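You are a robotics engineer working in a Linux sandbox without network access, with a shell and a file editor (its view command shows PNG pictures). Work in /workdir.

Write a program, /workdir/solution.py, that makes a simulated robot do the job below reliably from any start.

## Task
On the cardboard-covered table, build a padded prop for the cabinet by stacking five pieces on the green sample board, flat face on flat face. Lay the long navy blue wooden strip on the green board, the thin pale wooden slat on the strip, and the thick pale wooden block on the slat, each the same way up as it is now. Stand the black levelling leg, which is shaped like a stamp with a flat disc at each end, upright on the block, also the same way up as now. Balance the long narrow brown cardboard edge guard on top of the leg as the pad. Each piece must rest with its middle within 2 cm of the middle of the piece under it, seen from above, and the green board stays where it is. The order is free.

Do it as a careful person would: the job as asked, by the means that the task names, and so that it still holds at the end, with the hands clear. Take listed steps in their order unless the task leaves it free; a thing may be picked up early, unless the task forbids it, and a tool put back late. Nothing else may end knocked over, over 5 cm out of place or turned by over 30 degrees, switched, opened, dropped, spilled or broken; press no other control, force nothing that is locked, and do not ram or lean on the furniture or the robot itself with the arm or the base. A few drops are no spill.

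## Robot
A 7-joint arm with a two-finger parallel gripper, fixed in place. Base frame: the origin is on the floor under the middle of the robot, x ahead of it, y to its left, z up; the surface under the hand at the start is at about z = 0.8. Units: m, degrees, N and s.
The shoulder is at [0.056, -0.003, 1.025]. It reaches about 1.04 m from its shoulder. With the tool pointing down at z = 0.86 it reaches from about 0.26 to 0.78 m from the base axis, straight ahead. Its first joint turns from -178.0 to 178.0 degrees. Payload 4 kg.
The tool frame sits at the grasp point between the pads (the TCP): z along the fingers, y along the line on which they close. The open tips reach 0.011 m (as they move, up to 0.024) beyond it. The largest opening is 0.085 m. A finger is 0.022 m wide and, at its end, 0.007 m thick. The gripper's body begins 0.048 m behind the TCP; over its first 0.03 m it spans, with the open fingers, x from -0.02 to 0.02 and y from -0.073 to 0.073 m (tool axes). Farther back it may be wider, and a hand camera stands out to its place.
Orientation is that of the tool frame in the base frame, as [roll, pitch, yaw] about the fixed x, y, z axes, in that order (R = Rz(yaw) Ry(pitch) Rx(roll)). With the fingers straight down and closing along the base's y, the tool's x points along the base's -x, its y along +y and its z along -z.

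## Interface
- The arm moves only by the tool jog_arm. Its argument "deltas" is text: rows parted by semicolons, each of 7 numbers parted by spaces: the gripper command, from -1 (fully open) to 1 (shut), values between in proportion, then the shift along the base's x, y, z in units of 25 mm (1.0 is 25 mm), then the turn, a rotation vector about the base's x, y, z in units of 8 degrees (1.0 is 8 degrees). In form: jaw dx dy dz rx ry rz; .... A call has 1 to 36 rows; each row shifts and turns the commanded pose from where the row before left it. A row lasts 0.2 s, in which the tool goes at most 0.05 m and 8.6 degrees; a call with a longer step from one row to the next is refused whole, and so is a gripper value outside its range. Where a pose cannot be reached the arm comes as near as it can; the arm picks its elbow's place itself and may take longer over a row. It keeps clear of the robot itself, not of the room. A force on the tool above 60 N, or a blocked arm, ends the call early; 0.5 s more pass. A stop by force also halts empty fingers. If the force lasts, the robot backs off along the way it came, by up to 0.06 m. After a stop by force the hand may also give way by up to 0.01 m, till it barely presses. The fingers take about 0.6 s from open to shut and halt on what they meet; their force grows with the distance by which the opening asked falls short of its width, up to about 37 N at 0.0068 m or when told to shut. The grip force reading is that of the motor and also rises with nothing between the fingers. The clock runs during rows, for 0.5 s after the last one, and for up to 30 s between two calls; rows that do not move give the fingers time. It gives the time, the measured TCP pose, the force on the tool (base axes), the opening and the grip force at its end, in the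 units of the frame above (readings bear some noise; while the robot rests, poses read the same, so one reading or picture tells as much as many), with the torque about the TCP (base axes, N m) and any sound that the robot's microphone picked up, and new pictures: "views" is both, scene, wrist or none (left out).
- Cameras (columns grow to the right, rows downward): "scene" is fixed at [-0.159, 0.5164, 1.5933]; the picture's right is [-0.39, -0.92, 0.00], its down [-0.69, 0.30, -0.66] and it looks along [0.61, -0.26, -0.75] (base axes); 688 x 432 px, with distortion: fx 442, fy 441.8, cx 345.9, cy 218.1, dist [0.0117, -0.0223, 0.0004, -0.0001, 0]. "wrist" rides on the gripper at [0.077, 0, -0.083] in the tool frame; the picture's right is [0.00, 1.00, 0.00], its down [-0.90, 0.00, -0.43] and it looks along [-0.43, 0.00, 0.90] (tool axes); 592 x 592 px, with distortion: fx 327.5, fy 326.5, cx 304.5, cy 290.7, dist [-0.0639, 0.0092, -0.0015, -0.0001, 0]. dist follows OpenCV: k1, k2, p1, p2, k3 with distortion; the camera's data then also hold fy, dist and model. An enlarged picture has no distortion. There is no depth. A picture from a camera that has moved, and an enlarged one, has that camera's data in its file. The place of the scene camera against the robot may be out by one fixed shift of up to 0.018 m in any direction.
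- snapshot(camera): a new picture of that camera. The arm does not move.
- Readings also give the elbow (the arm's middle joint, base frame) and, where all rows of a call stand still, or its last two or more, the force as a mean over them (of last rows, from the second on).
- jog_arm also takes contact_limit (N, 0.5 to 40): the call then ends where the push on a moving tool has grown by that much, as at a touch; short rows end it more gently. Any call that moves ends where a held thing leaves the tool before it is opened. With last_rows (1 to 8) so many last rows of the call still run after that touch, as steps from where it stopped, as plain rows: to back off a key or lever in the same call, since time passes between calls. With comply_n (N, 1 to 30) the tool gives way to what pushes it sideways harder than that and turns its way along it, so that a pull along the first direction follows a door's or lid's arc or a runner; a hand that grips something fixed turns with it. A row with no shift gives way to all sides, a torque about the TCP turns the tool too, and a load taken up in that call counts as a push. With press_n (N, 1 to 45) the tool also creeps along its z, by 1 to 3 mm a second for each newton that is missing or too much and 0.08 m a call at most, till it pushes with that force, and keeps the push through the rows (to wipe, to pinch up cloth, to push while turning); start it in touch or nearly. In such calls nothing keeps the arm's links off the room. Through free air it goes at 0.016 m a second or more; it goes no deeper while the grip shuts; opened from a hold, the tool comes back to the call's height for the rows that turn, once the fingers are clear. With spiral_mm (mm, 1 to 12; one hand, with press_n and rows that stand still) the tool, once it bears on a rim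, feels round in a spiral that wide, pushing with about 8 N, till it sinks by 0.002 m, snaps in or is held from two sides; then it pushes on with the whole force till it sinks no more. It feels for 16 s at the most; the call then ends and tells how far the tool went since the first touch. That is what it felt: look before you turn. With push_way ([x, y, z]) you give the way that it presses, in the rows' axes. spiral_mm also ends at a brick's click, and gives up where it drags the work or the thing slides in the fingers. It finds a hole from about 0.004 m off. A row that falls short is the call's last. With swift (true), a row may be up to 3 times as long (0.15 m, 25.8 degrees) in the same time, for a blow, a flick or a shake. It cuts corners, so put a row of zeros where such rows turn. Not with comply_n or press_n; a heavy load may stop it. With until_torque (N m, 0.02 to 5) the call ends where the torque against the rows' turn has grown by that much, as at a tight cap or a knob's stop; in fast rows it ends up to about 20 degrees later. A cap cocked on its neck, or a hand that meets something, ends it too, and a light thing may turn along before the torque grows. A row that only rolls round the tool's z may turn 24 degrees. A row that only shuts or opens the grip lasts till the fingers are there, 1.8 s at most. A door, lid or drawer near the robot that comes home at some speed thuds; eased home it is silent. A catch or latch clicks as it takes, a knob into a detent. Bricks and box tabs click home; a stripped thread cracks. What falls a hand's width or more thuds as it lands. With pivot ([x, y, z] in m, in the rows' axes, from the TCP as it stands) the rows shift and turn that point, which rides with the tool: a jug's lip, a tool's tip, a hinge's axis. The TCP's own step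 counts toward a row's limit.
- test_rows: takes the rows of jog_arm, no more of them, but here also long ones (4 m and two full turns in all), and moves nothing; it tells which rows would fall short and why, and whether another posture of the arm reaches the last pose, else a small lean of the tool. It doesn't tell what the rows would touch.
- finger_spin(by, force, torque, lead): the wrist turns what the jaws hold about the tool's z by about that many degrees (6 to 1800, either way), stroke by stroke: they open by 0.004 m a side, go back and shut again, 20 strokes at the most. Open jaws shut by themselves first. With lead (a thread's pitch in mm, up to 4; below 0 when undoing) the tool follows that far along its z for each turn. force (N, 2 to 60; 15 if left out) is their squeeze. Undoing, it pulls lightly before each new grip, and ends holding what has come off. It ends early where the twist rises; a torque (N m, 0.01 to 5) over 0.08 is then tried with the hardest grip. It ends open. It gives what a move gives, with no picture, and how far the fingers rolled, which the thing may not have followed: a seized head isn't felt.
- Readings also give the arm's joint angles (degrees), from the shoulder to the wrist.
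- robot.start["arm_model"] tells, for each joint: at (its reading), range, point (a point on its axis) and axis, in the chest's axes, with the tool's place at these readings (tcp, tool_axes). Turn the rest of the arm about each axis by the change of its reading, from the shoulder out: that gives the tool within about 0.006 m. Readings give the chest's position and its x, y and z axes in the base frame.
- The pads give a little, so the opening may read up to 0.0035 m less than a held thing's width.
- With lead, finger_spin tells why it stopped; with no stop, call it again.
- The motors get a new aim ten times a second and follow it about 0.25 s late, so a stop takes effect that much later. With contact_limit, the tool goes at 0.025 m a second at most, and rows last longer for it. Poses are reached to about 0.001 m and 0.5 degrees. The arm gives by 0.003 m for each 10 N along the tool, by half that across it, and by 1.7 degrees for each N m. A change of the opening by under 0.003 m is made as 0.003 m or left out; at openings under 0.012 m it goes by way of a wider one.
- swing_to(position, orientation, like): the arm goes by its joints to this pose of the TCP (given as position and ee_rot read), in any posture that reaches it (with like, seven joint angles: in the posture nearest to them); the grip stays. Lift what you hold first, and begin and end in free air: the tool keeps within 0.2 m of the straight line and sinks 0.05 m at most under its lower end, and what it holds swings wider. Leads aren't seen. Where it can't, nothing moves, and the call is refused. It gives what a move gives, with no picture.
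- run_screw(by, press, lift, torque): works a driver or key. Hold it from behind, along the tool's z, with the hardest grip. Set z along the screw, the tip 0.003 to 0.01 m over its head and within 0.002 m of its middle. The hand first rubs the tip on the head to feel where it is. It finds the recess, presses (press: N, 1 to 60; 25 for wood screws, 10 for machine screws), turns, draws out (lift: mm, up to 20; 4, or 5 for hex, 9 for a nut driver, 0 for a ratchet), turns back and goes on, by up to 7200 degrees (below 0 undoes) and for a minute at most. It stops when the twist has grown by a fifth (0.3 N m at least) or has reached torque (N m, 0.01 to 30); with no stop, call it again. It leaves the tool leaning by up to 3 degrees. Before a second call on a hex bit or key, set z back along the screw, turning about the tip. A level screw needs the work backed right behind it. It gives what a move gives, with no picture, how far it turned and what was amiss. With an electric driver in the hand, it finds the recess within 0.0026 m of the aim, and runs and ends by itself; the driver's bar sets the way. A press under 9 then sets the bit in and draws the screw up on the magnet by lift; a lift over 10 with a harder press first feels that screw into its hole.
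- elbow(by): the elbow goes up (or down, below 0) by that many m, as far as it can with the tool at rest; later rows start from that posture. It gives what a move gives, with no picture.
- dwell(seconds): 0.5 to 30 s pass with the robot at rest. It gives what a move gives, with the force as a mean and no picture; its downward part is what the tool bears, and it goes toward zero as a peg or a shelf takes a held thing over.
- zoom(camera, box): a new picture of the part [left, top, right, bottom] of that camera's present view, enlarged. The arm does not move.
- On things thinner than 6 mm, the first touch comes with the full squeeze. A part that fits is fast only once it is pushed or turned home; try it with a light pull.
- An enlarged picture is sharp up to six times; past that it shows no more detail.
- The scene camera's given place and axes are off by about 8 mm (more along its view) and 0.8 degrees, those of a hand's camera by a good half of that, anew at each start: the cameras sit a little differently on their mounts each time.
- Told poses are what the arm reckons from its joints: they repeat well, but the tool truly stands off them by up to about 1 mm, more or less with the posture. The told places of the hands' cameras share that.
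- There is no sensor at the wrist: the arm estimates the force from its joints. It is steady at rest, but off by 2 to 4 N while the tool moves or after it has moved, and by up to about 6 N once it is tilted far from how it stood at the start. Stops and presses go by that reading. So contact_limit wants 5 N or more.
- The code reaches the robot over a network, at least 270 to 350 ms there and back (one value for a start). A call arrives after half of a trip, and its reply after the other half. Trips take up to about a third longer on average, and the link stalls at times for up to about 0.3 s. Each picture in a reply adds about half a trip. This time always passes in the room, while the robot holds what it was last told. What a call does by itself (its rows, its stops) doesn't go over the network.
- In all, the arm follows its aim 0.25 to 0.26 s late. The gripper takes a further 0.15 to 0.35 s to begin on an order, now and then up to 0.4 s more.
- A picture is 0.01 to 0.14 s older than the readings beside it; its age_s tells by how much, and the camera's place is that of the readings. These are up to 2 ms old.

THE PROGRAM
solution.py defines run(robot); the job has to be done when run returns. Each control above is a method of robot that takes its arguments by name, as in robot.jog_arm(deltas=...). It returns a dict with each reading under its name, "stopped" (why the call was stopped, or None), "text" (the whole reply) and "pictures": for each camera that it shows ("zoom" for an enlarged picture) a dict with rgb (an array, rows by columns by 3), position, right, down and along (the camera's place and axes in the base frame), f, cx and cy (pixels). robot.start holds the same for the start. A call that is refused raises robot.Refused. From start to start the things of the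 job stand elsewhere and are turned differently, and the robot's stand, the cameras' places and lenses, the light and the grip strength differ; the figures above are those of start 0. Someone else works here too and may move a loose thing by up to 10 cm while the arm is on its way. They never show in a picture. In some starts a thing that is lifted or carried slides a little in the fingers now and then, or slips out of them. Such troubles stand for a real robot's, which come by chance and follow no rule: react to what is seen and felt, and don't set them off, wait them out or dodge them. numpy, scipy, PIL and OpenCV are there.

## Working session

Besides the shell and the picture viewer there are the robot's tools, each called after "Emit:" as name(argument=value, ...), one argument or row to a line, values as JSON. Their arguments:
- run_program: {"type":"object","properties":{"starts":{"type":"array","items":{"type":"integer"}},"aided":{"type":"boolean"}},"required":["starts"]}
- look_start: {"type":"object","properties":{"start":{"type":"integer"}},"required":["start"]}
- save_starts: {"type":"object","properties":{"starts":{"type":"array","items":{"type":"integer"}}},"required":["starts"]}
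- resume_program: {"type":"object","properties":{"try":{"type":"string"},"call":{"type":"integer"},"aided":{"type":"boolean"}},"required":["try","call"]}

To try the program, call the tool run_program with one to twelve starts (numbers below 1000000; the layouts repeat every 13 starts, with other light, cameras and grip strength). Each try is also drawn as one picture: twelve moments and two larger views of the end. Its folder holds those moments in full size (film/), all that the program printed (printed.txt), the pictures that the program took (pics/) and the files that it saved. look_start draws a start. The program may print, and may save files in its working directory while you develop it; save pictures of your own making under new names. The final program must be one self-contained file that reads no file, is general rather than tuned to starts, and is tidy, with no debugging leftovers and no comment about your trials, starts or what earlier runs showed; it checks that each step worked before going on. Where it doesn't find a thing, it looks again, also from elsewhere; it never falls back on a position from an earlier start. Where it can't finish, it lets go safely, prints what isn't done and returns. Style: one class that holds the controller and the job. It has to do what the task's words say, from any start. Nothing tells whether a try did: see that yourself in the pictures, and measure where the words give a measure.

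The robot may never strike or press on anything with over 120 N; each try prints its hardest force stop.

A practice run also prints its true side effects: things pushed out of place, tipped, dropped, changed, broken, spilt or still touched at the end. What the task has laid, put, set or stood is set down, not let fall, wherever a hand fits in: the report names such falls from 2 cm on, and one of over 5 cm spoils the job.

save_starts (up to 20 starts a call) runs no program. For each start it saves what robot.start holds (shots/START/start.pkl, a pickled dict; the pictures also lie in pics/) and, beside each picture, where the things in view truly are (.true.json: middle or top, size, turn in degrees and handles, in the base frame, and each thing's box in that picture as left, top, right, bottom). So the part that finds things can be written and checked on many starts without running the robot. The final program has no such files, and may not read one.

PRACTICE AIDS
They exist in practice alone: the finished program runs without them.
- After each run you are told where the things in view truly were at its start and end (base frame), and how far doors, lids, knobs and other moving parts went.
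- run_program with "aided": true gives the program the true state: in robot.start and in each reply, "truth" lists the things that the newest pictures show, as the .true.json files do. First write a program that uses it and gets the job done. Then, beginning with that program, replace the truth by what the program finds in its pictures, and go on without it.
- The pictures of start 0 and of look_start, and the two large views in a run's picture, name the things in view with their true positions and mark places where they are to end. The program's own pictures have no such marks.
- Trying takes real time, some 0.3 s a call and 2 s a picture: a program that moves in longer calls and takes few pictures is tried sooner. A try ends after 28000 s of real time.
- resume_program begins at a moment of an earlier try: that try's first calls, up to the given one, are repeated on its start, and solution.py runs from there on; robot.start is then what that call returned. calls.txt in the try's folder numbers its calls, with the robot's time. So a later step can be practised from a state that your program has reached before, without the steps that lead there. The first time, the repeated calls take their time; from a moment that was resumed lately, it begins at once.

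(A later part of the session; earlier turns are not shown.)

```bash
cd /workdir && sed -n 1,420p src/f_job.py
```

```text
# ---------------------------------------------------------------- the job

class PropBuilder:
    """Drives the robot and builds the stack. A step that fails raises RuntimeError."""

    HOVER = 0.1  # the hand comes to a grip, and leaves it, along its own axis from this far
    # Views round the table: bearing, radius, height, yaw against the bearing, lean.
    SWEEP = [(0, 0.42, 1.18, 150, -5), (20, 0.46, 1.18, 90, 10), (25, 0.5, 1.2, 0, 22),
             (0, 0.5, 1.22, 0, 25), (-25, 0.5, 1.2, 0, 22), (-20, 0.46, 1.18, -90, 10)]

    def __init__(self, robot):
        self.robot = robot
        self.reading = robot.start
        self.arm = make_arm(robot.start)
        self.opening = FULL_OPENING  # as asked of the fingers
        self.mount, self.tint, self.level = np.eye(4), np.zeros(2), 0.8
        scene = robot.start["pictures"]["scene"]
        work = on_level(scene["position"], scene["along"], self.level)
        self.bearing = self.bearing_of(work)[0]  # of the middle of the work
        self.area = None  # the part of the table that the pieces covered at first
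        self.room = None
        self.leeway = 0.0  # how far plans may reach into the room's map, which overstates things
        self.at = {}  # pose of each piece, as last seen
        self.grasp = None  # the latest grip, which is the tool's pose in the piece's frame
        self.tried = []  # the tool's poses at earlier grips; a second try prefers another
        self.held = None  # name of the piece in the hand

    # ---- moving

    @property
    def tool(self):
        return tool_pose(self.reading)

    def jog(self, poses, look=False, **options):
        """Runs through the poses, one a row; tells whether a stop cut that short."""
        rows = []
        for shift, swing in map(difference, [self.tool] + poses, poses):
            row = (1 - 2 * self.opening / FULL_OPENING, *shift / 0.025, *np.degrees(swing) / 8)
            rows.append(" ".join(f"{value:.4f}" for value in row))
        while rows:
            batch, rows = rows[:36], rows[36:]
            if look and not rows:
                options["views"] = "wrist"
            self.reading = self.robot.jog_arm(deltas=";".join(batch), **options)
            self.check_hold()
            if self.reading["stopped"]:
                return True
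        return False

    def glide(self, target, look=False):
        """Goes straight to a pose through free air; tells whether a stop cut that short. A turn
        may swing the elbow down, the faster the straighter the wrist is, so it goes in stages."""
        for _ in range(12):
            angle = apart(self.tool, target)[1]
            if angle < 10:
                break
            share = min(1, max(15, abs(self.reading["joint angles"][5]) - 15) / angle)
            if self.jog(path(self.tool, between(self.tool, target, share), 0.04, ease=True)):
                return True
            self.keep_elbow_up()
        return self.jog(path(self.tool, target, 0.04, ease=True) + [target], look)

    def keep_elbow_up(self):
        height, swivel = self.reading["elbow"][2] - self.level, self.reading["joint angles"][2]
        if height < 0.5 and abs(swivel) > 35:
            self.reading = self.robot.elbow(by=0.2)
            self.check_hold()

    def move(self, target, look=False):
        """Glides to a pose and checks that it got there; with `look`, returns the view there."""
        if self.glide(target, look):
            raise RuntimeError(f"the arm was stopped: {self.reading['stopped']}")
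        distance, angle = apart(self.tool, target)
        if distance > 0.012 or angle > 5:
            raise RuntimeError("the arm fell short of its aim")
        return self.view(self.reading) if look else None

    def set_opening(self, opening, look=False):
        self.opening = opening
        self.jog([self.tool] * 2, look)

    def fingers_empty(self):
        force, width = self.reading["grasp_force"], self.reading["grip_width"]
        return force < 3 or width < self.grasp.width - 0.01

    def check_hold(self):
        stop = self.reading["stopped"] or ""
        if self.held and (self.fingers_empty() or "left the tool" in stop):
            name, self.held = self.held, None
            del self.at[name]
            raise RuntimeError(f"the {name} slipped out of the fingers")

    def polar(self, bearing, radius, height):
        return np.r_[self.arm.pivots[0, :2] + radius * direction(bearing)[:2], height]

    def bearing_of(self, place):
        """Bearing and radius of a place, from the arm's first joint."""
        offset = place[:2] - self.arm.pivots[0, :2]
        return heading(offset), np.linalg.norm(offset)

    def staging(self, tool):
        """The pose high over the table from which the hand comes down to `tool`."""
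        bearing, radius = self.bearing_of(tool[:3, 3])
        if tool[2, 2] > -0.6:
            return pose(tool[:3, :3], self.polar(bearing, np.clip(radius, 0.45, 0.55), 1.13))
        return pose(tool_axes(heading(tool[:3, 1]) + 90, 0),
                    self.polar(bearing, np.clip(radius, 0.38, 0.47), 1.14))

    def leave_mast(self):
        """Brings the arm out from under the head of the mast, without rising."""
        bearing, radius = self.bearing_of(self.tool[:3, 3])
        if bearing > 65:
            place = self.polar(55, max(radius, 0.4), self.tool[2, 3])
            self.jog(path(self.tool, pose(self.tool[:3, :3], place), 0.03, ease=True))

    def rise(self):
        """Draws the hand up from between the things on the table."""
        if self.tool[2, 3] < 1.12:
            self.glide(self.staging(self.tool))

    def swing(self, target):
        """Goes to a pose high over the table, into the posture with the elbow up. Where the
        swing there is refused, it goes by way of a pose farther out or with the fingers down."""
        self.rise()
        bearing, _ = self.bearing_of(target[:3, 3])
        stops = [shifted(target, out * direction(bearing)) for out in (0, 0.03, 0.06, 0.09)]
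        fingers_down = tool_axes(heading(target[:3, 1]) + 90, 0)
        for stop in stops + [pose(fingers_down, self.polar(bearing, 0.47, 1.14))]:
            joints = posture(self.arm, stop)
            angles = Rotation.from_matrix(stop[:3, :3]).as_euler("xyz", degrees=True)
            with suppress(self.robot.Refused):
                if joints is not None:
                    self.reading = self.robot.swing_to(
                        position=stop[:3, 3].tolist(), orientation=angles.tolist(),
                        like=np.degrees(joints).tolist())
                    break
        if apart(self.tool, target)[0] > 0.012:
            self.move(target)

    # ---- looking

    def view(self, reading):
        view = make_view(reading, self.mount)
        balance(view, self.tint)
        return view

    def tour(self, stations):
        """Takes a picture at each station and returns the readings."""
        limit = 72  # beyond this bearing the raised arm would meet the mast
        poses = [pose(tool_axes(bearing + yaw, lean), self.polar(min(bearing, limit), radius, z))
                 for bearing, radius, z, yaw, lean in stations]
        self.swing(poses[0])
        self.opening = FULL_OPENING
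        readings = []
        for target in poses:
            if not self.jog(path(self.tool, target, 0.045, ease=True) + [target] * 2, look=True):
                readings.append(self.reading)
        if len(readings) < 2:
            raise RuntimeError("the arm was stopped on its way round the table")
        return readings

    def sweep(self, bearing):
        return self.tour([(bearing + station[0], *station[1:]) for station in self.SWEEP])

    def survey(self):
        """Calibrates the hand camera, finds all pieces and maps what else is on the table."""
        self.leave_mast()
        expected, readings = dict(self.at), []
        for offset in (0, 25, -25, 60, -60, 0):
            swept = self.bearing + (offset if self.missing() else 0)
            readings += self.sweep(swept)
            views = [self.view(reading) for reading in readings]
            self.mount, self.level = calibrate(views[-12:], self.level) or (self.mount, self.level)
            self.tint = table_tint(views)
            views = [self.view(reading) for reading in readings]
            self.review(views[-len(self.SWEEP):], expected)
            if len(self.at) > 1 and self.room is None:
                self.bearing, _ = self.bearing_of(np.mean(list(self.at.values()), 0)[:3, 3])
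            if not self.missing() and abs(wrap(self.bearing - swept)) < 15:
                break
        self.require_all()
        self.room = map_room(views, self.level, self.at)
        if self.area is None:
            places = np.vstack([to_outer(self.at[name], PIECES[name].points) for name in ORDER])
            self.area = cv2.convexHull(places[:, :2].astype(np.float32))

    def take_stock(self):
        """Looks at the place before the fingers from three sides, and farther afield if a piece
        is missing."""
        bearing, radius = self.bearing_of(backed(self.tool, -0.15)[:3, 3])
        station = np.clip(radius - 0.12, 0.37, 0.5)
        lean = np.clip(np.degrees(np.arctan2(radius - station - 0.06, 0.45)) + 14, 5, 32)
        sides = min(bearing, 50) + np.array([20, -20, 0])
        readings = self.tour([(side, station, 1.19, bearing - side, lean) for side in sides])
        expected = dict(self.at)
        for offset in (0, 30, -30, None):
            views = [self.view(reading) for reading in readings]
            self.review(views, expected)
            self.check_way_up(views)
            if offset is None or not self.missing():
                break
            readings = self.sweep(self.bearing + offset)
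        self.require_all()

    def missing(self):
        return [name for name in ORDER if name not in self.at]

    def require_all(self):
        if self.missing():
            raise LookupError("not found: " + ", ".join(self.missing()))

    def others(self, *names):
        return {name: frame for name, frame in self.at.items() if name not in names}

    def measure(self, name, guess, views, height=0.0015, tilt=0.4, reach=0.014):
        """Fits a piece that is at rest; a fit far from the guess has to be clearly better."""
        spin = 0.01 if name == "leg" and guess[2, 2] > 0.7 else 20
        near, far = (fit(name, guess, views, self.others(name),
                         (0.05, 0.05, height, tilt, tilt, spin), span) for span in (0.004, reach))
        return far if far.overall > near.overall + 0.05 or far.match > near.match + 0.15 else near

    def measure_leaning(self, name, guess, views):
        """Fits a piece that may be tilted. A slight tilt with nothing to lean on stems from an
        edge that is lost in shadow, and is taken out again."""
        found = self.measure(name, guess, views, 0.02, 12, 0.025)
        tilt = np.cross(found.frame[:3, :3] @ guess[2, :3], UP)
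        props = {other: frame for other, frame in self.others(name).items()
                 if top(other, frame) > bottom(name, guess) + 0.005}
        if np.linalg.norm(tilt) < 0.2 and not self.bears_on(name, found.frame, props):
            level = pose(rotation(tilt) @ found.frame[:3, :3], found.frame[:3, 3])
            found.frame = self.measure(name, level, views, 0.003).frame
        return found

    def review(self, views, expected):
        """Measures the pieces again, from the top down, and searches for those that moved.
        One that hides under the next piece of the stack is still where it was `expected`."""
        for name in sorted(self.at, key=lambda name: -self.at[name][2, 3]):
            found = self.measure(name, self.at[name], views, height=0.003)
            if found.match > 0.65 and found.support > 3:
                self.at[name] = found.frame
            elif found.visible > 6 and not self.load_on(name):
                del self.at[name]
        for name in ORDER * 2:
            if name not in self.at:
                self.search(name, views, [expected[name]] if name in expected else [])
        for name, above in zip(ORDER, ORDER[1:]):
            if name in expected and name not in self.at:
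                self.at[name] = expected[name]
                if not self.seated(above, 0.02):
                    del self.at[name]

    def check_way_up(self, views):
        """The block's outline is the same upside down, but only its top bears a cross."""
        if "block" in self.at and not self.load_on("block"):
            frames = self.at["block"], self.at["block"] @ pose(turn("y", 180))
            on_top, beneath = (cross_shown(frame, views, self.others("block")) for frame in frames)
            if on_top < 0.2 or (np.isnan(on_top) and beneath > 0.3):
                self.at["block"] = frames[1]

    def search(self, name, views, guesses):
        """Looks for a piece on the table and on the others: upright, fallen over or, if that
        fits clearly better, leaning on something."""
        floors = [(self.level + 0.002, self.polar(self.bearing, 0.55, 0), 0.6)]
        floors += [(top(other, frame), frame[:3, 3], 0.08) for other, frame in self.at.items()
                   if ORDER.index(other) < ORDER.index(name)]
        fits, leaning = [self.measure(name, guess, views, 0.003) for guess in guesses], []
        for axes, floor in product(PIECES[name].stances, floors):
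            for guess in candidates(name, views, axes, *floor):
                guesses.append(guess)
                fits.append(self.measure(name, guess, views, 0.003))
            if any(found.match > 0.8 and self.plausible(name, found) for found in fits):
                break
        else:
            leaning = [self.measure_leaning(name, guess, views) for guess in guesses]
        scored = [(found.match - handicap, found.frame)
                  for handicap, group in ((0, fits), (0.07, leaning))
                  for found in group if self.plausible(name, found)]
        if scored:
            self.at[name] = max(scored, key=lambda entry: entry[0])[1]

    def plausible(self, name, found):
        """A good fit that sinks neither into the table nor into another piece."""
        points = to_outer(found.frame, PIECES[name].points)
        return (found.match > 0.62 and found.support > 5 and points[:, 2].min() > self.level - 0.008
                and self.piece_distance(points, self.others(name)) > -0.006)

    # ---- what lies where

    @staticmethod
    def piece_distance(points, pieces):
        return min((distance_to(PIECES[name].parts, to_inner(frame, points)).min()
                    for name, frame in pieces.items()), default=1.0)

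    def inside_area(self, place):
        """How far a place lies within the area that the pieces covered at first."""
        return cv2.pointPolygonTest(self.area, tuple(place[:2]), True)

    def bears_on(self, name, frame, pieces):
        """Whether a piece at this pose lies on any of these."""
        points = to_outer(frame, PIECES[name].points)
        sunk = np.vstack([points - depth * UP for depth in (0.004, 0.008, 0.012)])
        return self.piece_distance(sunk, pieces) < -0.002

    def load_on(self, name):
        """The pieces that lie on this one, and on those."""
        load = []
        for other, frame in self.others(name).items():
            if (frame[2, 3] > self.at[name][2, 3] + 0.008
                    and self.bears_on(other, frame, {name: self.at[name]})):
                load += [other] + self.load_on(other)
        return load

    def seated(self, name, tolerance):
        """Whether a piece lies flat and centred on the one that belongs under it."""
        below = ORDER[ORDER.index(name) - 1]
        if name not in self.at or below not in self.at:
            return False
        frame = self.at[name]
        return (gap(frame, self.at[below]) < tolerance and frame[2, 2] > 0.995
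                and abs(bottom(name, frame) - top(below, self.at[below])) < 0.008)

    def next_piece(self):
        """The lowest piece that is not in its place; one that bears others gets more leeway."""
        for name in ORDER[1:]:
            if not self.seated(name, 0.016 if self.load_on(name) else 0.01):
                return name
        return None

    # ---- planning

    def clearance(self, tool, opening, pieces, floor):
        """Least distance of the hand from anything; fingertips may come close to `floor`."""
        tips, body = (to_outer(tool, points) for points in hand_points(opening))
        higher = {name: frame for name, frame in pieces.items() if top(name, frame) > floor + 0.003}
        return min(self.piece_distance(tips, higher), self.piece_distance(body, pieces),
                   room_distance(self.room, np.vstack([tips, body])).min() + self.leeway,
                   body[:, 2].min() - self.level, tips[:, 2].min() - self.level + 0.03)

    def follow(self, joints, poses, pieces):
        """Traces poses with the arm model: the last joint angles and a cost, or None.
        Turns with a nearly straight wrist swing the elbow about, and so cost more."""
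        least, swerve = 90, 0.0
        for before, tool in zip(poses[:1] + poses, poses):
            joints = solve(self.arm, joints, tool, 6)
            if joints is None:
                return None
            pivots = forward(self.arm, joints)[1]
            swerve += apart(before, tool)[1] * max(0, 1 - abs(joints[5]) / 0.65)
            least = min(least, slack(self.arm, joints), 400 * (mast_distance(pivots) - 0.095),
                        150 * (pivots[3, 2] - self.level - 0.28))
            forearm = np.linspace(pivots[3], pivots[5], 6)
            if least < 4 or min(self.piece_distance(forearm, pieces),
                                pivots[5, 2] - self.level) < 0.08:
                return None
        return joints, 3 * max(0, 1 - least / 22) ** 2 + swerve / 10

    @staticmethod
    def crowding(distance):
        """Cost of passing something at this distance."""
        return 4 * max(0, 1 - distance / 0.03) ** 2 if distance > 0.005 else np.inf

    def plan_reach(self, tool, opening, pieces, floor):
        """Traces the way down to a pose: the joint angles there and a cost, which may be inf."""
        hover, staging = backed(tool, self.HOVER), self.staging(tool)
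        poses = path(staging, hover, 0.04) + path(hover, tool, 0.025)
        joints = posture(self.arm, staging)
        traced = joints is not None and self.follow(joints, poses, pieces)
        if not traced:
            return None, np.inf
        clearance = min(self.clearance(p, opening, pieces, floor) for p in poses)
        return traced[0], traced[1] + self.crowding(clearance) + self.tries_at(tool)

    def tries_at(self, tool):
        return sum(np.less(apart(tool, old), (0.015, 20)).all() for old in self.tried)

    def plan_picks(self, name, frame, pieces, offsets=(0,)):
        """The best grips that the hand can reach without touching anything else."""
        picks, floor = [], bottom(name, frame)
        grips = leg_grips(frame) if name == "leg" else box_grips(name, frame, offsets)
        for tool, width, cost in grips:
            spare = 0.013 if self.leeway > 0.01 else 0.026 if tool[2, 2] < -0.6 else FULL_OPENING
            opening = min(FULL_OPENING, width + spare)
            joints, reach_cost = self.plan_reach(tool, opening, pieces, floor)
            if np.isfinite(reach_cost):
                picks.append(SimpleNamespace(
                    tool=tool, grip=np.linalg.inv(frame) @ tool, width=width, opening=opening,
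                    joints=joints, cost=cost + reach_cost))
        return sorted(picks, key=lambda pick: pick.cost)[:10]

    def plan_carry(self, name, pick, target, pieces):
        """The lowest clear way from a grip to a target: the TCP's height and a cost, or None."""
        start, end = pick.tool, target @ pick.grip
        load = to_inner(pick.grip, PIECES[name].points)
        floor = max(to_outer(tool, load)[:, 2].min() for tool in (start, end))
        for lift in (0.03, 0.05, 0.075, 0.1, 0.135, 0.18, 0.24):
            height = max(start[2, 3], end[2, 3]) + lift
            lifted, above = at_height(start, height), at_height(end, height)
            across = path(lifted, above, 0.03)
            points = np.vstack([to_outer(p, load) for p in across])
            if name == "leg":  # after a slip it hangs lower, by its top disc
                points = np.vstack([points, points - 0.025 * UP])
            if min(self.piece_distance(points, pieces), points[:, 2].min() - self.level,
                   room_distance(self.room, points).min() + self.leeway + 0.012) < 0.022:
                continue
            poses = path(start, lifted, 0.03) + across + path(above, end, 0.03)
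            if min(self.clearance(p, pick.width, pieces, floor) for p in poses) < 0.005:
                continue
            poses += path(end, backed(end, self.HOVER), 0.03)
            traced = self.follow(pick.joints, poses, pieces)
            return traced and (height, traced[1] + 5 * lift)
        return None

    def plan(self, name, picks, targets, pieces):
        """The best grip, target and way between them, among these other pieces, or None."""
        options = []
        for pick, (target, cost) in product(picks, targets):
            end = target @ pick.grip
            wrist = np.linalg.norm(backed(end, 0.31)[:3, 3] - self.arm.pivots[1])
            if 0.27 < wrist < 0.72 and end[2, 2] < 0.2 and abs(end[2, 1]) < 0.7:
```

```bash
cd /workdir && sed -n 420,800p src/f_job.py
```

```text
            if 0.27 < wrist < 0.72 and end[2, 2] < 0.2 and abs(end[2, 1]) < 0.7:
                cost += pick.cost + apart(pick.tool, end)[1] / 230 + 20 * max(0, 0.36 - wrist)
                options.append((cost, pick, target))
        best = SimpleNamespace(cost=np.inf)
        for cost, pick, target in sorted(options, key=lambda option: option[0])[:120]:
            if cost + 0.3 > best.cost:
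                break
            cost += self.crowding(min(
                self.clearance(backed(target @ pick.grip, back), pick.opening, pieces,
                               bottom(name, target)) for back in (0, 0.05, self.HOVER)))
            carry = cost < best.cost and self.plan_carry(name, pick, target, pieces)
            if carry and cost + carry[1] < best.cost:
                best = SimpleNamespace(name=name, pick=pick, target=target, targets=targets,
                                       height=carry[0], cost=cost + carry[1])
        return best if np.isfinite(best.cost) else None

    def replan(self, plan):
        """A new plan for the held piece, as it now sits in the fingers."""
        pick = SimpleNamespace(**vars(self.grasp))
        pick.tool, pick.joints = self.tool, np.radians(self.reading["joint angles"])
        plan = self.plan(self.held, [pick], plan.targets, self.others(self.held))
        if plan is None:
            raise RuntimeError(f"the {self.held} has shifted too far in the fingers")
        return plan

    def finger_room(self, name, frame, pieces):
        """How far a piece at this pose stays from lying pieces, and from where the fingers
        will have to go to pick them up, seen from above."""
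        least = 1.0
        for other, place in pieces.items():
            points = PIECES[other].points
            if ORDER.index(other) > ORDER.index(name) and other != "leg":
                reach = PIECES[other].size[1] / 2 + 0.04
                points = np.vstack([points, *product((-0.015, 0.015), (-reach, reach), [0])])
            points = to_outer(place, points)
            points[:, 2] = frame[2, 3]
            least = min(least, self.piece_distance(points, {name: frame}))
        return least

    def stack_targets(self, name, pieces):
        """Poses on top of the stack, those in line with the piece below first."""
        rank = ORDER.index(name)
        below = self.at[ORDER[rank - 1]]
        loose = {other: frame for other, frame in pieces.items() if ORDER.index(other) > rank}
        targets = []
        for angle in range(0, 360, 15):
            target = resting(name, turn("z", heading(below[:3, 0]) + angle), below[:3, 3],
                             top(ORDER[rank - 1], below))
            cost = 0.0
            if name not in ("leg", "guard"):
                cost = (angle % 180 > 0) + abs(direction(angle)[1]) + self.crowding(
                    self.finger_room(name, target, loose) + 0.002)
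            if np.isfinite(cost):
                targets.append((target, cost))
        return targets

    def parking_targets(self, name, stance):
        """Roomy poses on plain table, within the area that the pieces covered at first."""
        pieces, board = self.others(name), self.at["board"]
        targets, bearings = [], self.bearing + np.arange(-40, 41, 4)
        for bearing, radius in product(bearings, np.arange(0.38, 0.66, 0.03)):
            place = self.polar(bearing, radius, 0)
            if self.inside_area(place) < 0:
                continue
            for yaw in range(0, 180, 30):
                target = resting(name, turn("z", bearing + yaw) @ stance, place, self.level)
                points = to_outer(target, PIECES[name].points)
                free = min(self.finger_room(name, target, pieces),
                           room_distance(self.room, points).min(),
                           np.linalg.norm((points - board[:3, 3])[:, :2], axis=1).min() - 0.085)
                cells = np.round((points - self.room.origin)[:, :2] / self.room.cell).astype(int)
                marked = (self.room.plain[tuple(cells.T)] < 0.005).mean()
                if free > 0.012 and gap(target, self.at[name]) > 0.03:
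                    targets.append((target, 4 * max(0, 1 - free / 0.07) ** 2 + 4 * marked
                                    + gap(target, self.at[name])))
        targets = sorted(targets, key=lambda target: target[1])[:18]
        return targets + [(pose(turn("z", 180) @ t[:3, :3], t[:3, 3]), cost) for t, cost in targets]

    def plan_stacking(self, name, frame, pieces):
        return self.plan(name, self.plan_picks(name, frame, pieces),
                         self.stack_targets(name, pieces), pieces)

    def plan_parking(self, name):
        """A way to put a piece aside."""
        frame, pieces = self.at[name], self.others(name)
        picks = self.plan_picks(name, frame, pieces, (0, -0.2, 0.2, -0.36, 0.36))
        return self.plan(name, picks, self.parking_targets(name, np.eye(3)), pieces)

    def plan_detour(self, name):
        """A way to put a piece aside that can't be stacked from where it lies, if possible
        into a pose from which it can."""
        frame, pieces = self.at[name], self.others(name)
        picks, fallback = self.plan_picks(name, frame, pieces, (0, -0.2, 0.2, -0.36, 0.36)), None
        for stance in PIECES[name].stances[:1 if frame[2, 2] > 0.7 else None]:
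            for target in self.parking_targets(name, stance):
                plan = self.plan(name, picks, [target], pieces)
                if plan and self.plan_stacking(name, plan.target, pieces):
                    return plan
                fallback = fallback or plan
        return fallback

    def plan_step(self, name):
        """The next move that brings a piece nearer its place, if need be by clearing the way."""
        rank, frame = ORDER.index(name), self.at[name]
        load = set(self.load_on(ORDER[rank - 1]) + self.load_on(name)) - {name}
        if load:
            return self.plan_parking(max(load, key=lambda other: self.at[other][2, 3]))
        plan = self.plan_stacking(name, frame, self.others(name))
        least = plan.cost if plan else np.inf
        for other in ORDER[rank + 1:]:
            unhindered = least > 2.5 and self.plan_stacking(name, frame, self.others(name, other))
            parking = unhindered and unhindered.cost + 1.5 < least and self.plan_parking(other)
            after = parking and self.plan_stacking(
                name, frame, {**self.others(name), other: parking.target})
            if after and after.cost + 1.2 + parking.cost / 3 < least:
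                plan, least = parking, after.cost + 1.2 + parking.cost / 3
        return plan or self.plan_detour(name)

    def plan_drag(self, name):
        """A pose of the shut fingertips on top of a flat piece, and a shift of it along the
        table to where it can be gripped; or None."""
        frame, pieces = self.at[name], self.others(name)
        bearing, _ = self.bearing_of(frame[:3, 3])
        spot = at_height(frame, top(name, frame))[:3, 3]
        tools = [backed(pose(tool_axes(bearing + yaw, lean), spot), tip_reach(0))
                 for lean in (0, 20, -20, 35, -35) for yaw in range(-150, 151, 30)]
        for distance, way in product((0.04, 0.07, 0.1), range(0, 360, 30)):
            shifts = np.linspace(0, distance, 5)[:, None] * direction(bearing + way)
            stops = [to_outer(shifted(frame, shift), PIECES[name].points) for shift in shifts]
            free = [min(self.piece_distance(points, pieces), room_distance(self.room, points).min())
                    for points in stops]
            inside = [self.inside_area(spot + shift) for shift in shifts]
            if (min(free) < min(free[0], 0.01) - 0.001 or inside[-1] < min(inside[0], 0)
                    or not self.plan_stacking(name, shifted(frame, shifts[-1]), pieces)):
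                continue
            costs = [max(self.plan_reach(shifted(tool, shift), 0, pieces, spot[2])[1]
                         for shift in shifts[::2]) for tool in tools]
            if np.isfinite(min(costs)):
                return tools[np.argmin(costs)], shifts[-1]
        return None

    def choose_plan(self, name):
        """Plans the next move, with as much room around other things as can be had."""
        for leeway in (0.005, 0.02, 0.04):
            self.leeway = leeway
            plan = self.plan_step(name)
            if plan:
                break
        return plan

    # ---- handling

    def doubt(self, trouble):
        """Breaks off a step that a close view does not bear out. Glare may spoil that view each
        time, so the third try at a spot that wider looks keep confirming goes on by touch."""
        if self.tries_at(self.tried[-1]) < 3:
            raise RuntimeError(trouble)

    def vantage(self, name, tool):
        """Where to take the last look before a grip. From so close, the long guard's end shows
        only if the hand stands a little farther along it."""
        ahead = shifted(tool, 0.035 * direction(heading(tool[:3, 0])))
        clear = self.clearance(ahead, self.opening, self.others(name), self.level) > 0.01
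        return ahead if name == "guard" and clear else tool

    def approach(self, name, grip, opening, stops):
        """Closes in on a piece, measuring it at these distances from the grip; returns the
        tool's pose at the grip."""
        self.tried.append(self.at[name] @ grip)
        self.swing(self.staging(self.tried[-1]))
        self.set_opening(opening)
        for back in stops:
            before = self.at[name]
            stop = backed(before @ grip, back)
            view = self.move(self.vantage(name, stop) if back == stops[-1] else stop, look=True)
            found = self.measure(name, before, [view])
            if agrees(found) and (back == stops[0] or gap(before, found.frame) < 0.008):
                self.at[name] = found.frame
            else:
                self.doubt(f"the {name} is not where it was")
        self.move(backed(self.at[name] @ grip, stops[-1]))
        return self.at[name] @ grip

    def drag(self, name):
        """Draws a piece out of a tight or far spot by pressing on its top. False if it can't."""
        plan = name != "leg" and self.plan_drag(name)
        if plan:
            tool, shift = plan
            tool = self.approach(name, np.linalg.inv(self.at[name]) @ tool, 0, (self.HOVER, 0.03))
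            if not self.jog(path(self.tool, shifted(tool, -0.006 * UP), 0.002), contact_limit=8):
                raise RuntimeError(f"the {name} is not where it was")
            self.jog(path(self.tool, shifted(self.tool, shift), 0.003),
                     press_n=9, push_way=[0, 0, -1])
            self.at[name] = shifted(self.at[name], shift)
            self.move(backed(self.tool, 0.03))
        return bool(plan)

    def pick(self, plan):
        """Grips a piece and checks that it sits between the pads."""
        name = plan.name
        self.grasp = grasp = SimpleNamespace(**vars(plan.pick), height=plan.height)
        stops = (self.HOVER, 0.06) if name == "leg" else (self.HOVER, 0.075, 0.04)
        grasp.tool = self.approach(name, grasp.grip, grasp.opening, stops)
        self.jog(path(self.tool, grasp.tool, 0.004) + [grasp.tool], contact_limit=8)
        if apart(self.tool, grasp.tool)[0] > 0.007:
            raise RuntimeError(f"the fingers met something on the way to the {name}")
        self.set_opening(grasp.width - CARD_SQUEEZE if name == "guard" else 0, look=True)
        if name == "guard" and self.reading["grasp_force"] < 8:
            self.set_opening(self.opening - 0.003, look=True)
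        if self.fingers_empty() or not -0.007 < self.reading["grip_width"] - grasp.width < 0.004:
            raise RuntimeError(f"the grip on the {name} has the wrong width")
        self.take_hold(name, self.view(self.reading))

    def take_hold(self, name, view):
        """Notes how the gripped piece sits between the pads. It still rests where it was
        measured, which tells by how much a fit of it as a held piece errs. The black leg
        may not stand out against the fingers, so for it the grip's width has to do."""
        in_hand = np.linalg.inv(view.tool) @ self.at[name]
        in_hand[1, 3] = 0
        self.at[name], self.grasp.grip = view.tool @ in_hand, np.linalg.inv(in_hand)
        found = fit_held(name, self.grasp.grip, view)
        if not agrees(found) and name != "leg":
            self.doubt(f"the {name} does not sit rightly in the fingers")
        self.grasp.bias = np.linalg.inv(found.frame) @ self.at[name] if agrees(found) else np.eye(4)
        self.held = name

    def measure_held(self, view):
        """Finds whether the held piece has slid or pivoted. False if the view leaves it open."""
        name, expected = self.held, view.tool @ np.linalg.inv(self.grasp.grip)
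        found = fit_held(name, self.grasp.grip, view)
        if found.overall < 0.8 or found.match < 0.4:
            fits = [fit_held(name, grip, view) for grip in slipped_grips(name, self.grasp.grip)]
            best = max(fits, key=lambda other: other.overall + other.match)
            found = best if best.overall + best.match > found.overall + found.match + 0.3 else found
        if agrees(found):
            frame = min(found.frame, found.frame @ self.grasp.bias,
                        key=lambda frame: apart(frame, expected)[0])
            self.grasp.grip = np.linalg.inv(frame) @ view.tool
        elif found.overall < 0.3 and name != "leg":
            self.doubt(f"the {name} does not sit rightly in the fingers")
        self.at[name] = view.tool @ np.linalg.inv(self.grasp.grip)
        return agrees(found)

    def held_as_planned(self, plan):
        distance, angle = apart(self.grasp.grip, plan.pick.grip)
        return distance < 0.012 and angle < 7

    def carry(self, plan):
        """Takes the held piece over its target and checks on the way that the support is
        still there. False if the piece has shifted so much that the plan no longer holds."""
        view = self.move(at_height(self.tool, plan.height), look=True)
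        self.measure_held(view)
        way = path(self.tool, at_height(plan.target @ self.grasp.grip, plan.height), 0.02)
        support, stops = ORDER[ORDER.index(self.held) - 1], {len(way) - 1}
        if bottom(self.held, plan.target) > self.level + 0.006:
            stops.update([i for i, tool in enumerate(way) if self.shows(support, tool, view)][-1:])
        for i in sorted(stops):
            if not self.held_as_planned(plan):
                break
            view = self.move(way[i], look=True)
            if self.measure_held(view) and self.shows(support, self.tool, view):
                found = self.measure(support, self.at[support], [view])
                if found.overall < 0.3 or gap(found.frame, self.at[support]) > 0.015:
                    self.doubt(f"the {support} is not where it was")
        return self.held_as_planned(plan)

    def shows(self, name, tool, view):
        """Whether enough of a piece would show past the held one with the tool at this pose."""
        future = SimpleNamespace(**vars(view))
        future.camera = tool @ np.linalg.inv(view.tool) @ view.camera
        others = {**self.others(name), self.held: tool @ np.linalg.inv(self.grasp.grip)}
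        normals = outline(name, self.at[name], future, others)[1]
        return np.linalg.eigvalsh(normals[:, :2].T @ normals[:, :2]).min() > 8

    def lower(self, plan):
        """Lowers the held piece until it bears at the right height. False if it has shifted
        so much that the plan no longer holds."""
        touched = np.inf
        for _ in range(4):
            rest = plan.target @ self.grasp.grip
            self.move(shifted(rest, UP * np.clip(self.tool[2, 3] - rest[2, 3], 0.012, 0.045)))
            close, through = shifted(rest, 0.008 * UP), shifted(rest, -0.014 * UP)
            if not self.jog(path(self.tool, close, 0.0025) + path(close, through, 0.001),
                            contact_limit=6):
                raise RuntimeError(f"there is nothing under the {self.held}")
            early = self.tool[2, 3] - rest[2, 3]
            if early < 0.003 or (early < 0.009 and abs(self.tool[2, 3] - touched) < 0.002):
                return True
            touched = self.tool[2, 3]
            self.measure_held(self.move(shifted(self.tool, 0.008 * UP), look=True))
            if not self.held_as_planned(plan):
                return False
        raise RuntimeError(f"something is in the way under the {self.held}")

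    def let_go(self):
        """Opens the fingers. The leg's top disc may bear on them and would be drawn along, so
        they first ease off and sink clear of it."""
        name, self.held = self.held, None
        if name == "leg":
            self.set_opening(self.grasp.width + 0.005)
            self.jog(path(self.tool, shifted(self.tool, -0.009 * UP), 0.002), contact_limit=6)
        self.set_opening(self.grasp.opening)

    def transfer(self, plan):
        """Moves a piece as planned and checks how it came to rest."""
        name = plan.name
        self.pick(plan)
        for _ in range(5):
            if self.carry(plan) and self.lower(plan):
                break
            plan = self.replan(plan)
        else:
            raise RuntimeError(f"the {name} keeps shifting in the fingers")
        self.at[name] = at_height(plan.target, (self.tool @ np.linalg.inv(self.grasp.grip))[2, 3])
        self.let_go()
        view = self.move(backed(self.tool, self.HOVER), look=True)
        found = self.measure(name, self.at[name], [view])
        if found.match < 0.4:
            raise RuntimeError(f"the {name} does not lie as it was put")
        self.at[name] = found.frame
        self.check_way_up([view])

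    def clear_hand(self):
        """Puts a held piece back where it was picked up and draws the open hand away."""
        if self.held:
            origin, height = self.grasp.tool, max(self.tool[2, 3], self.grasp.height)
            for stop in (at_height(self.tool, height), at_height(origin, height),
                         at_height(origin, min(height, origin[2, 3] + 0.06))):
                self.glide(stop)
            self.jog(path(self.tool, at_height(self.tool, self.level), 0.002), contact_limit=6)
            del self.at[self.held]
        if self.grasp and self.opening < self.grasp.width:
            self.let_go()
        if self.tried and self.tool[2, 3] < 1.1:
            self.jog(path(self.tool, backed(self.tool, 0.07), 0.01))

    # ---- the whole job

    def build(self):
        """Moves one piece after another; looks over the table after any trouble and at the end."""
        look = self.survey
        for _ in range(24):
            try:
                if look:
                    self.clear_hand()
                    look()
                name = self.next_piece()
                if name is None:
                    return
                plan = self.choose_plan(name)
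                if plan:
                    self.transfer(plan)
                    look = None if self.next_piece() else self.take_stock
                elif look != self.survey:
                    look = self.survey
                elif self.drag(name):
                    look = self.take_stock
                else:
                    raise LookupError(f"there is no clear way to move the {name}")
            except (RuntimeError, self.robot.Refused) as trouble:
                print(f"Looking again: {trouble}.")
                look = self.take_stock if self.room else self.survey

    def run(self):
        try:
            self.build()
        except (LookupError, ValueError) as trouble:
            print(f"Stopping: {trouble}.")
        with suppress(RuntimeError, self.robot.Refused):
            self.clear_hand()
            self.rise()
        undone = [f"the {name} is not on the {below}" for below, name in zip(ORDER, ORDER[1:])
                  if not self.seated(name, 0.02)]
        print("Not done: " + "; ".join(undone) + "." if undone else "The prop is built.")


def run(robot):
    PropBuilder(robot).run()
```

```bash
cd /workdir && cat src/c_fit.py; cat t29.py
```

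```text
# ---------------------------------------------------------------- finding and measuring

EDGE_ROUNDING = 0.0004


def outline(name, frame, view, others):
    """Points on the piece's outline that the view shows, and their outward normals."""
    piece = PIECES[name]
    eye = to_inner(frame, view.camera[:3, 3])
    points, normals = [], []
    for part in piece.parts:
        facing = part.normals @ eye > part.offsets
        facing[piece.bare_faces] = False
        a, b, f, g = part.edges[facing[part.edges[:, 2]] != facing[part.edges[:, 3]]].T
        start, along = part.corners[a], part.corners[b] - part.corners[a]
        normal = unit(np.cross(along, start - eye))
        inward = part.middles[np.where(facing[f], f, g)] - start
        normal *= -np.sign((normal * inward).sum(1, keepdims=True))
        count = np.maximum(1, (np.linalg.norm(along, axis=1) / 0.004).astype(int))
        edge = np.repeat(np.arange(len(a)), count)
        share = (np.arange(len(edge)) - (np.cumsum(count) - count)[edge] + 0.5) / count[edge]
        point, normal = start[edge] + share[:, None] * along[edge], normal[edge]
        rest = [p for p in piece.parts if p is not part]
        bare = np.isinf(first_hit(rest, eye, point + 0.002 * normal - eye))
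        points.append(point[bare])
        normals.append(normal[bare])
    points, normals = to_outer(frame, np.vstack(points)), np.vstack(normals) @ frame[:3, :3].T
    shown = np.ones(len(points), bool)
    for side in (-0.002, 0.001):
        shown &= in_sight(view, points + side * normals, others)
    return points[shown], normals[shown]


def in_sight(view, points, others):
    """Which points lie in the picture, hidden neither by the hand nor by other pieces."""
    if not len(points):
        return np.zeros(0, bool)
    seen = sample(view.free, project(view, points)[None])[0] > 0.99
    nearest = 1 - 0.005 / np.linalg.norm(points - view.camera[:3, 3], axis=1)
    for name, frame in others.items():
        eye = to_inner(frame, view.camera[:3, 3])
        seen &= first_hit(PIECES[name].parts, eye, to_inner(frame, points) - eye) > nearest
    return seen


def find_edges(name, view, points, normals, reach):
    """For outline points: the distance out to the pictured edge (nan if there is none),
    and the size of a pixel there."""
    pixels = project(view, points)
    across = (project(view, points + 0.001 * normals) - pixels) / 0.001
    scale = np.linalg.norm(across, axis=1)
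    span = np.clip(reach * scale, 2.5, 45)
    steps = np.arange(-int(span.max()) - 5, int(span.max()) + 6)
    lines = pixels[:, None] + steps[:, None] * unit(across)[:, None]
    colour = sample(view.colour, lines)
    like = ndimage.uniform_filter1d(likeness(name, colour), 3, axis=1)
    rgb = np.exp(colour[..., :1] + np.concatenate([0 * colour[..., :1], colour[..., 1:]], -1))
    change = rgb[:, 2:] - rgb[:, :-2]
    slope = np.linalg.norm(change - 0.6 * change.mean(-1, keepdims=True), axis=-1)
    before, here, after = slope[:, 2:-4], slope[:, 3:-3], slope[:, 4:-2]
    contrast = here / rgb[:, 4:-4].mean(-1)
    steps = steps[4:-4]
    score = (contrast / (contrast + 0.08) * like[:, 1:-7] * (1 - 0.85 * like[:, 7:-1])
             * (1 - 0.5 * (steps / span[:, None]) ** 2)
             * ((here >= before) & (here > after) & (np.abs(steps) <= span[:, None])
                & (sample(view.free, lines)[:, 4:-4] > 0.99)))
    best = np.arange(len(points)), score.argmax(1)
    peak = 0.5 * (before - after)[best] / np.minimum((before - 2 * here + after)[best], -1e-6)
    offset = (steps[best[1]] + peak) / scale + EDGE_ROUNDING
    return np.where(score[best] > 0.1, offset, np.nan), 1 / scale


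def fit(name, guess, views, others, freedom, reach=0.014, axes=np.eye(3)):
    """Fits the piece's outline to the views.

    `freedom` is how far the pose may stray from the guess: three shifts (m) along `axes`
    and three turns (degrees) about them. In the result, `overall` is the share of the
    visible outline that lies on pictured edges, and `match` is that share in the level
    direction where it is least. `visible` and `support` count the outline points that
    could, and that do, pin the piece down in its worst direction.
    """
    spread = np.r_[freedom[:3], np.radians(freedom[3:])]
    prior = np.kron(np.eye(2), axes.T) / spread[:, None]
    frame = guess
    for span in (reach, reach, reach / 2, reach / 4, 0.002, 0.001):
        rows = []
        for view in views:
            points, normals = outline(name, frame, view, others)
            if len(points):
                offset, pixel = find_edges(name, view, points, normals, span)
                rows.append(np.c_[normals, np.cross(points - frame[:3, 3], normals), offset, pixel])
        if not rows:
            return SimpleNamespace(frame=guess, overall=0, match=0, support=0, visible=0)
        rows = np.vstack(rows)
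        found = np.isfinite(rows[:, 6])
        slopes, offset, noise = rows[found, :6], rows[found, 6], 0.0005 + 0.6 * rows[found, 7]
        strayed = np.concatenate(difference(guess, frame))
        step = np.zeros(6)
        for tolerance in (span, span / 2, span / 4, span / 8, 0):
            left = (offset - slopes @ step) / np.maximum(tolerance, 1.5 * noise)
            weight = 0.1 / noise ** 2 / (1 + left ** 2)
            step = np.linalg.solve(slopes.T * weight @ slopes + prior.T @ prior,
                                   slopes.T @ (weight * offset) - prior.T @ prior @ strayed)
        frame = pose(rotation(step[3:]) @ frame[:3, :3], frame[:3, 3] + step[:3])
    good = np.abs(offset - slopes @ step) < 2 * noise
    ways = np.array([direction(heading(frame[:3, 0]) + a) for a in range(0, 180, 30)])
    visible = ((rows[:, :3] @ ways.T) ** 2).sum(0)
    matched = ((slopes[good, :3] @ ways.T) ** 2).sum(0)
    return SimpleNamespace(frame=frame, overall=good.sum() / len(rows),
                           match=(matched / (visible + 0.5)).min(),
                           support=matched.min(), visible=visible.min())


def fit_held(name, grip, view):
    """Fits a piece between the pads, where it can only slide and pivot."""
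    freedom = (0.007, 0.001, 0.007, 0.7, 0.7 if name == "leg" else 5, 0.7)
    return fit(name, view.tool @ np.linalg.inv(grip), [view], {}, freedom, axes=view.tool[:3, :3])


def agrees(found):
    """Whether a fit to one close view, which may show little of the piece, bears the pose out."""
    if found.visible < 2:
        return found.overall > 0.5
    return found.match > (0.15 if found.overall > 0.9 else 0.4)


def cross_shown(frame, views, others):
    """How much darker the middle of the block's top face is than the rest of that face, where
    the block bears a cross; nan if no view shows the face."""
    steps = np.arange(-0.016, 0.0161, 0.001)
    spots = np.stack(np.meshgrid(steps, steps, PIECES["block"].size[2] / 2), -1)[:, :, 0]
    middle, points = np.abs(spots[..., :2]).max(-1) < 0.007, to_outer(frame, spots)
    darkness = [np.nan]
    for view in views:
        facing = unit(view.camera[:3, 3] - frame[:3, 3]) @ frame[:3, 2] > 0.5
        if facing and in_sight(view, points.reshape(-1, 3), others).all():
            light = sample(view.colour, project(view, points))[..., 0]
            darkness.append(np.median(light) - np.percentile(light[middle], 5))
    return np.fmax.reduce(darkness)


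def candidates(name, views, axes, level, middle, radius, count=3):
    """Likely poses of a piece that rests at `level` with these axes, turned any way."""
    cell, piece = 0.004, PIECES[name]
    grid = np.stack(np.meshgrid(*[np.arange(-radius - 0.15, radius + 0.15, cell)] * 2,
                                indexing="ij"), -1) + middle[:2]
    half = int((max(piece.size) / 2 + 0.03) / cell)
    patch = np.stack(np.meshgrid(*[np.arange(-half, half + 1) * cell] * 2, indexing="ij"), -1)
    base = resting(name, axes, (0, 0), level)
    heights = [to_outer(base, part.corners).mean(0)[2] for part in piece.parts]
    heights = heights if np.ptp(heights) > 0.02 else [np.mean(heights)]
    slices = []
    for z in heights:
        total, seen = 0, 1e-6
        for view in views:
            pixels = project(view, np.dstack([grid, np.full(grid.shape[:2], z)]))
            free = sample(view.free, pixels)
            total = total + free * likeness(name, sample(view.colour, pixels))
            seen = seen + free
        slices.append((total / seen).astype(np.float32))
    yaws = [0] if len(heights) > 1 else np.arange(0, 360 if name == "leg" else 180, 6)
    scores = np.zeros((len(yaws), *grid.shape[:2]), np.float32)
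    for score, yaw in zip(scores, yaws):
        frame = pose(turn("z", yaw)) @ base
        for z, picture in zip(heights, slices):
            inside = distance_to(piece.parts, to_inner(
                frame, np.dstack([patch, np.full(patch.shape[:2], z)]))) < 0
            away = ndimage.distance_transform_edt(~inside) * cell
            ring = (away > 0.006) & (away < 0.022)
            score += cv2.filter2D(picture, -1, inside / inside.sum() - ring / ring.sum())
    best = scores.max(0) / len(heights) * (np.linalg.norm(grid - middle[:2], axis=2) < radius)
    found = []
    while len(found) < count and best.max() > 0.25:
        i = np.unravel_index(best.argmax(), best.shape)
        yaw = yaws[scores[:, i[0], i[1]].argmax()]
        found.append(resting(name, turn("z", yaw) @ axes, grid[i], level))
        best[np.linalg.norm(grid - grid[i], axis=2) < 0.03] = 0
    return found

from lg import *
import sys
L,cal=load('runs/028_start218')
e=next(e for e in L if 'wf' in e and e['n']>0); v0=view(e,cal); M=np.linalg.inv(v0.told)@v0.tool
def V(n,width=0.085,d='runs/027_start218'):
    p=data.pic(f'{d}/pics/{n:03d}_wrist.png')
    tool=pose(np.column_stack([p[k] for k in('right','down','along')]),p['position'])@M
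    v=make_view(dict(pictures={'wrist':p},position=tool[:3,3],ee_rot=Rotation.from_matrix(tool[:3,:3]).as_euler('xyz',True),grip_width=width),cal[0]); balance(v,cal[2]); return v
class R:
    class Refused(Exception): pass
r=R(); r.start=pickle.load(open('shots/10/start.pkl','rb')); j=PropBuilder(r); j.mount,j.level,j.tint=cal[:3]
if __name__=='__main__':
    fs=[int(f.split('/')[-1][:3]) for f in sorted(glob.glob('runs/027_start218/pics/*_wrist.png'))]; print(fs)
    j.at=dict(cal[3]); j.at.pop('leg'); j.at.pop('guard')
    f0=sol.fit
    def fit(name,guess,views,others,freedom,reach=0.014,**k):
        x=f0(name,guess,views,others,freedom,reach,**k)
        print('   ',name,reach,'m%.2f/%.2f s%.0f/%.0f'%(x.match,x.overall,x.support,x.visible),x.frame[:3,3],'yaw %.1f'%heading(x.frame[:3,0]),'from',guess[:3,3]); return x
    sol.fit=fit
    for n in ('block','slat'): j.at[n]=j.measure(n,j.at[n],[V(fs[33],0.07)]).frame
    for group in ((98,99,100),(112,113,114),(125,126,128)):
        print(group); views=[V(n) for n in group]
        j.at.setdefault('leg',pose(np.eye(3),(0.43,0.72,0.855))); j.at.setdefault('guard',pose(turn('z',-77),(0.424,0.497,0.812)))
        j.review(views,dict(j.at)); j.check_way_up(views); print({n:f[:3,3] for n,f in j.at.items()},j.next_piece())
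```

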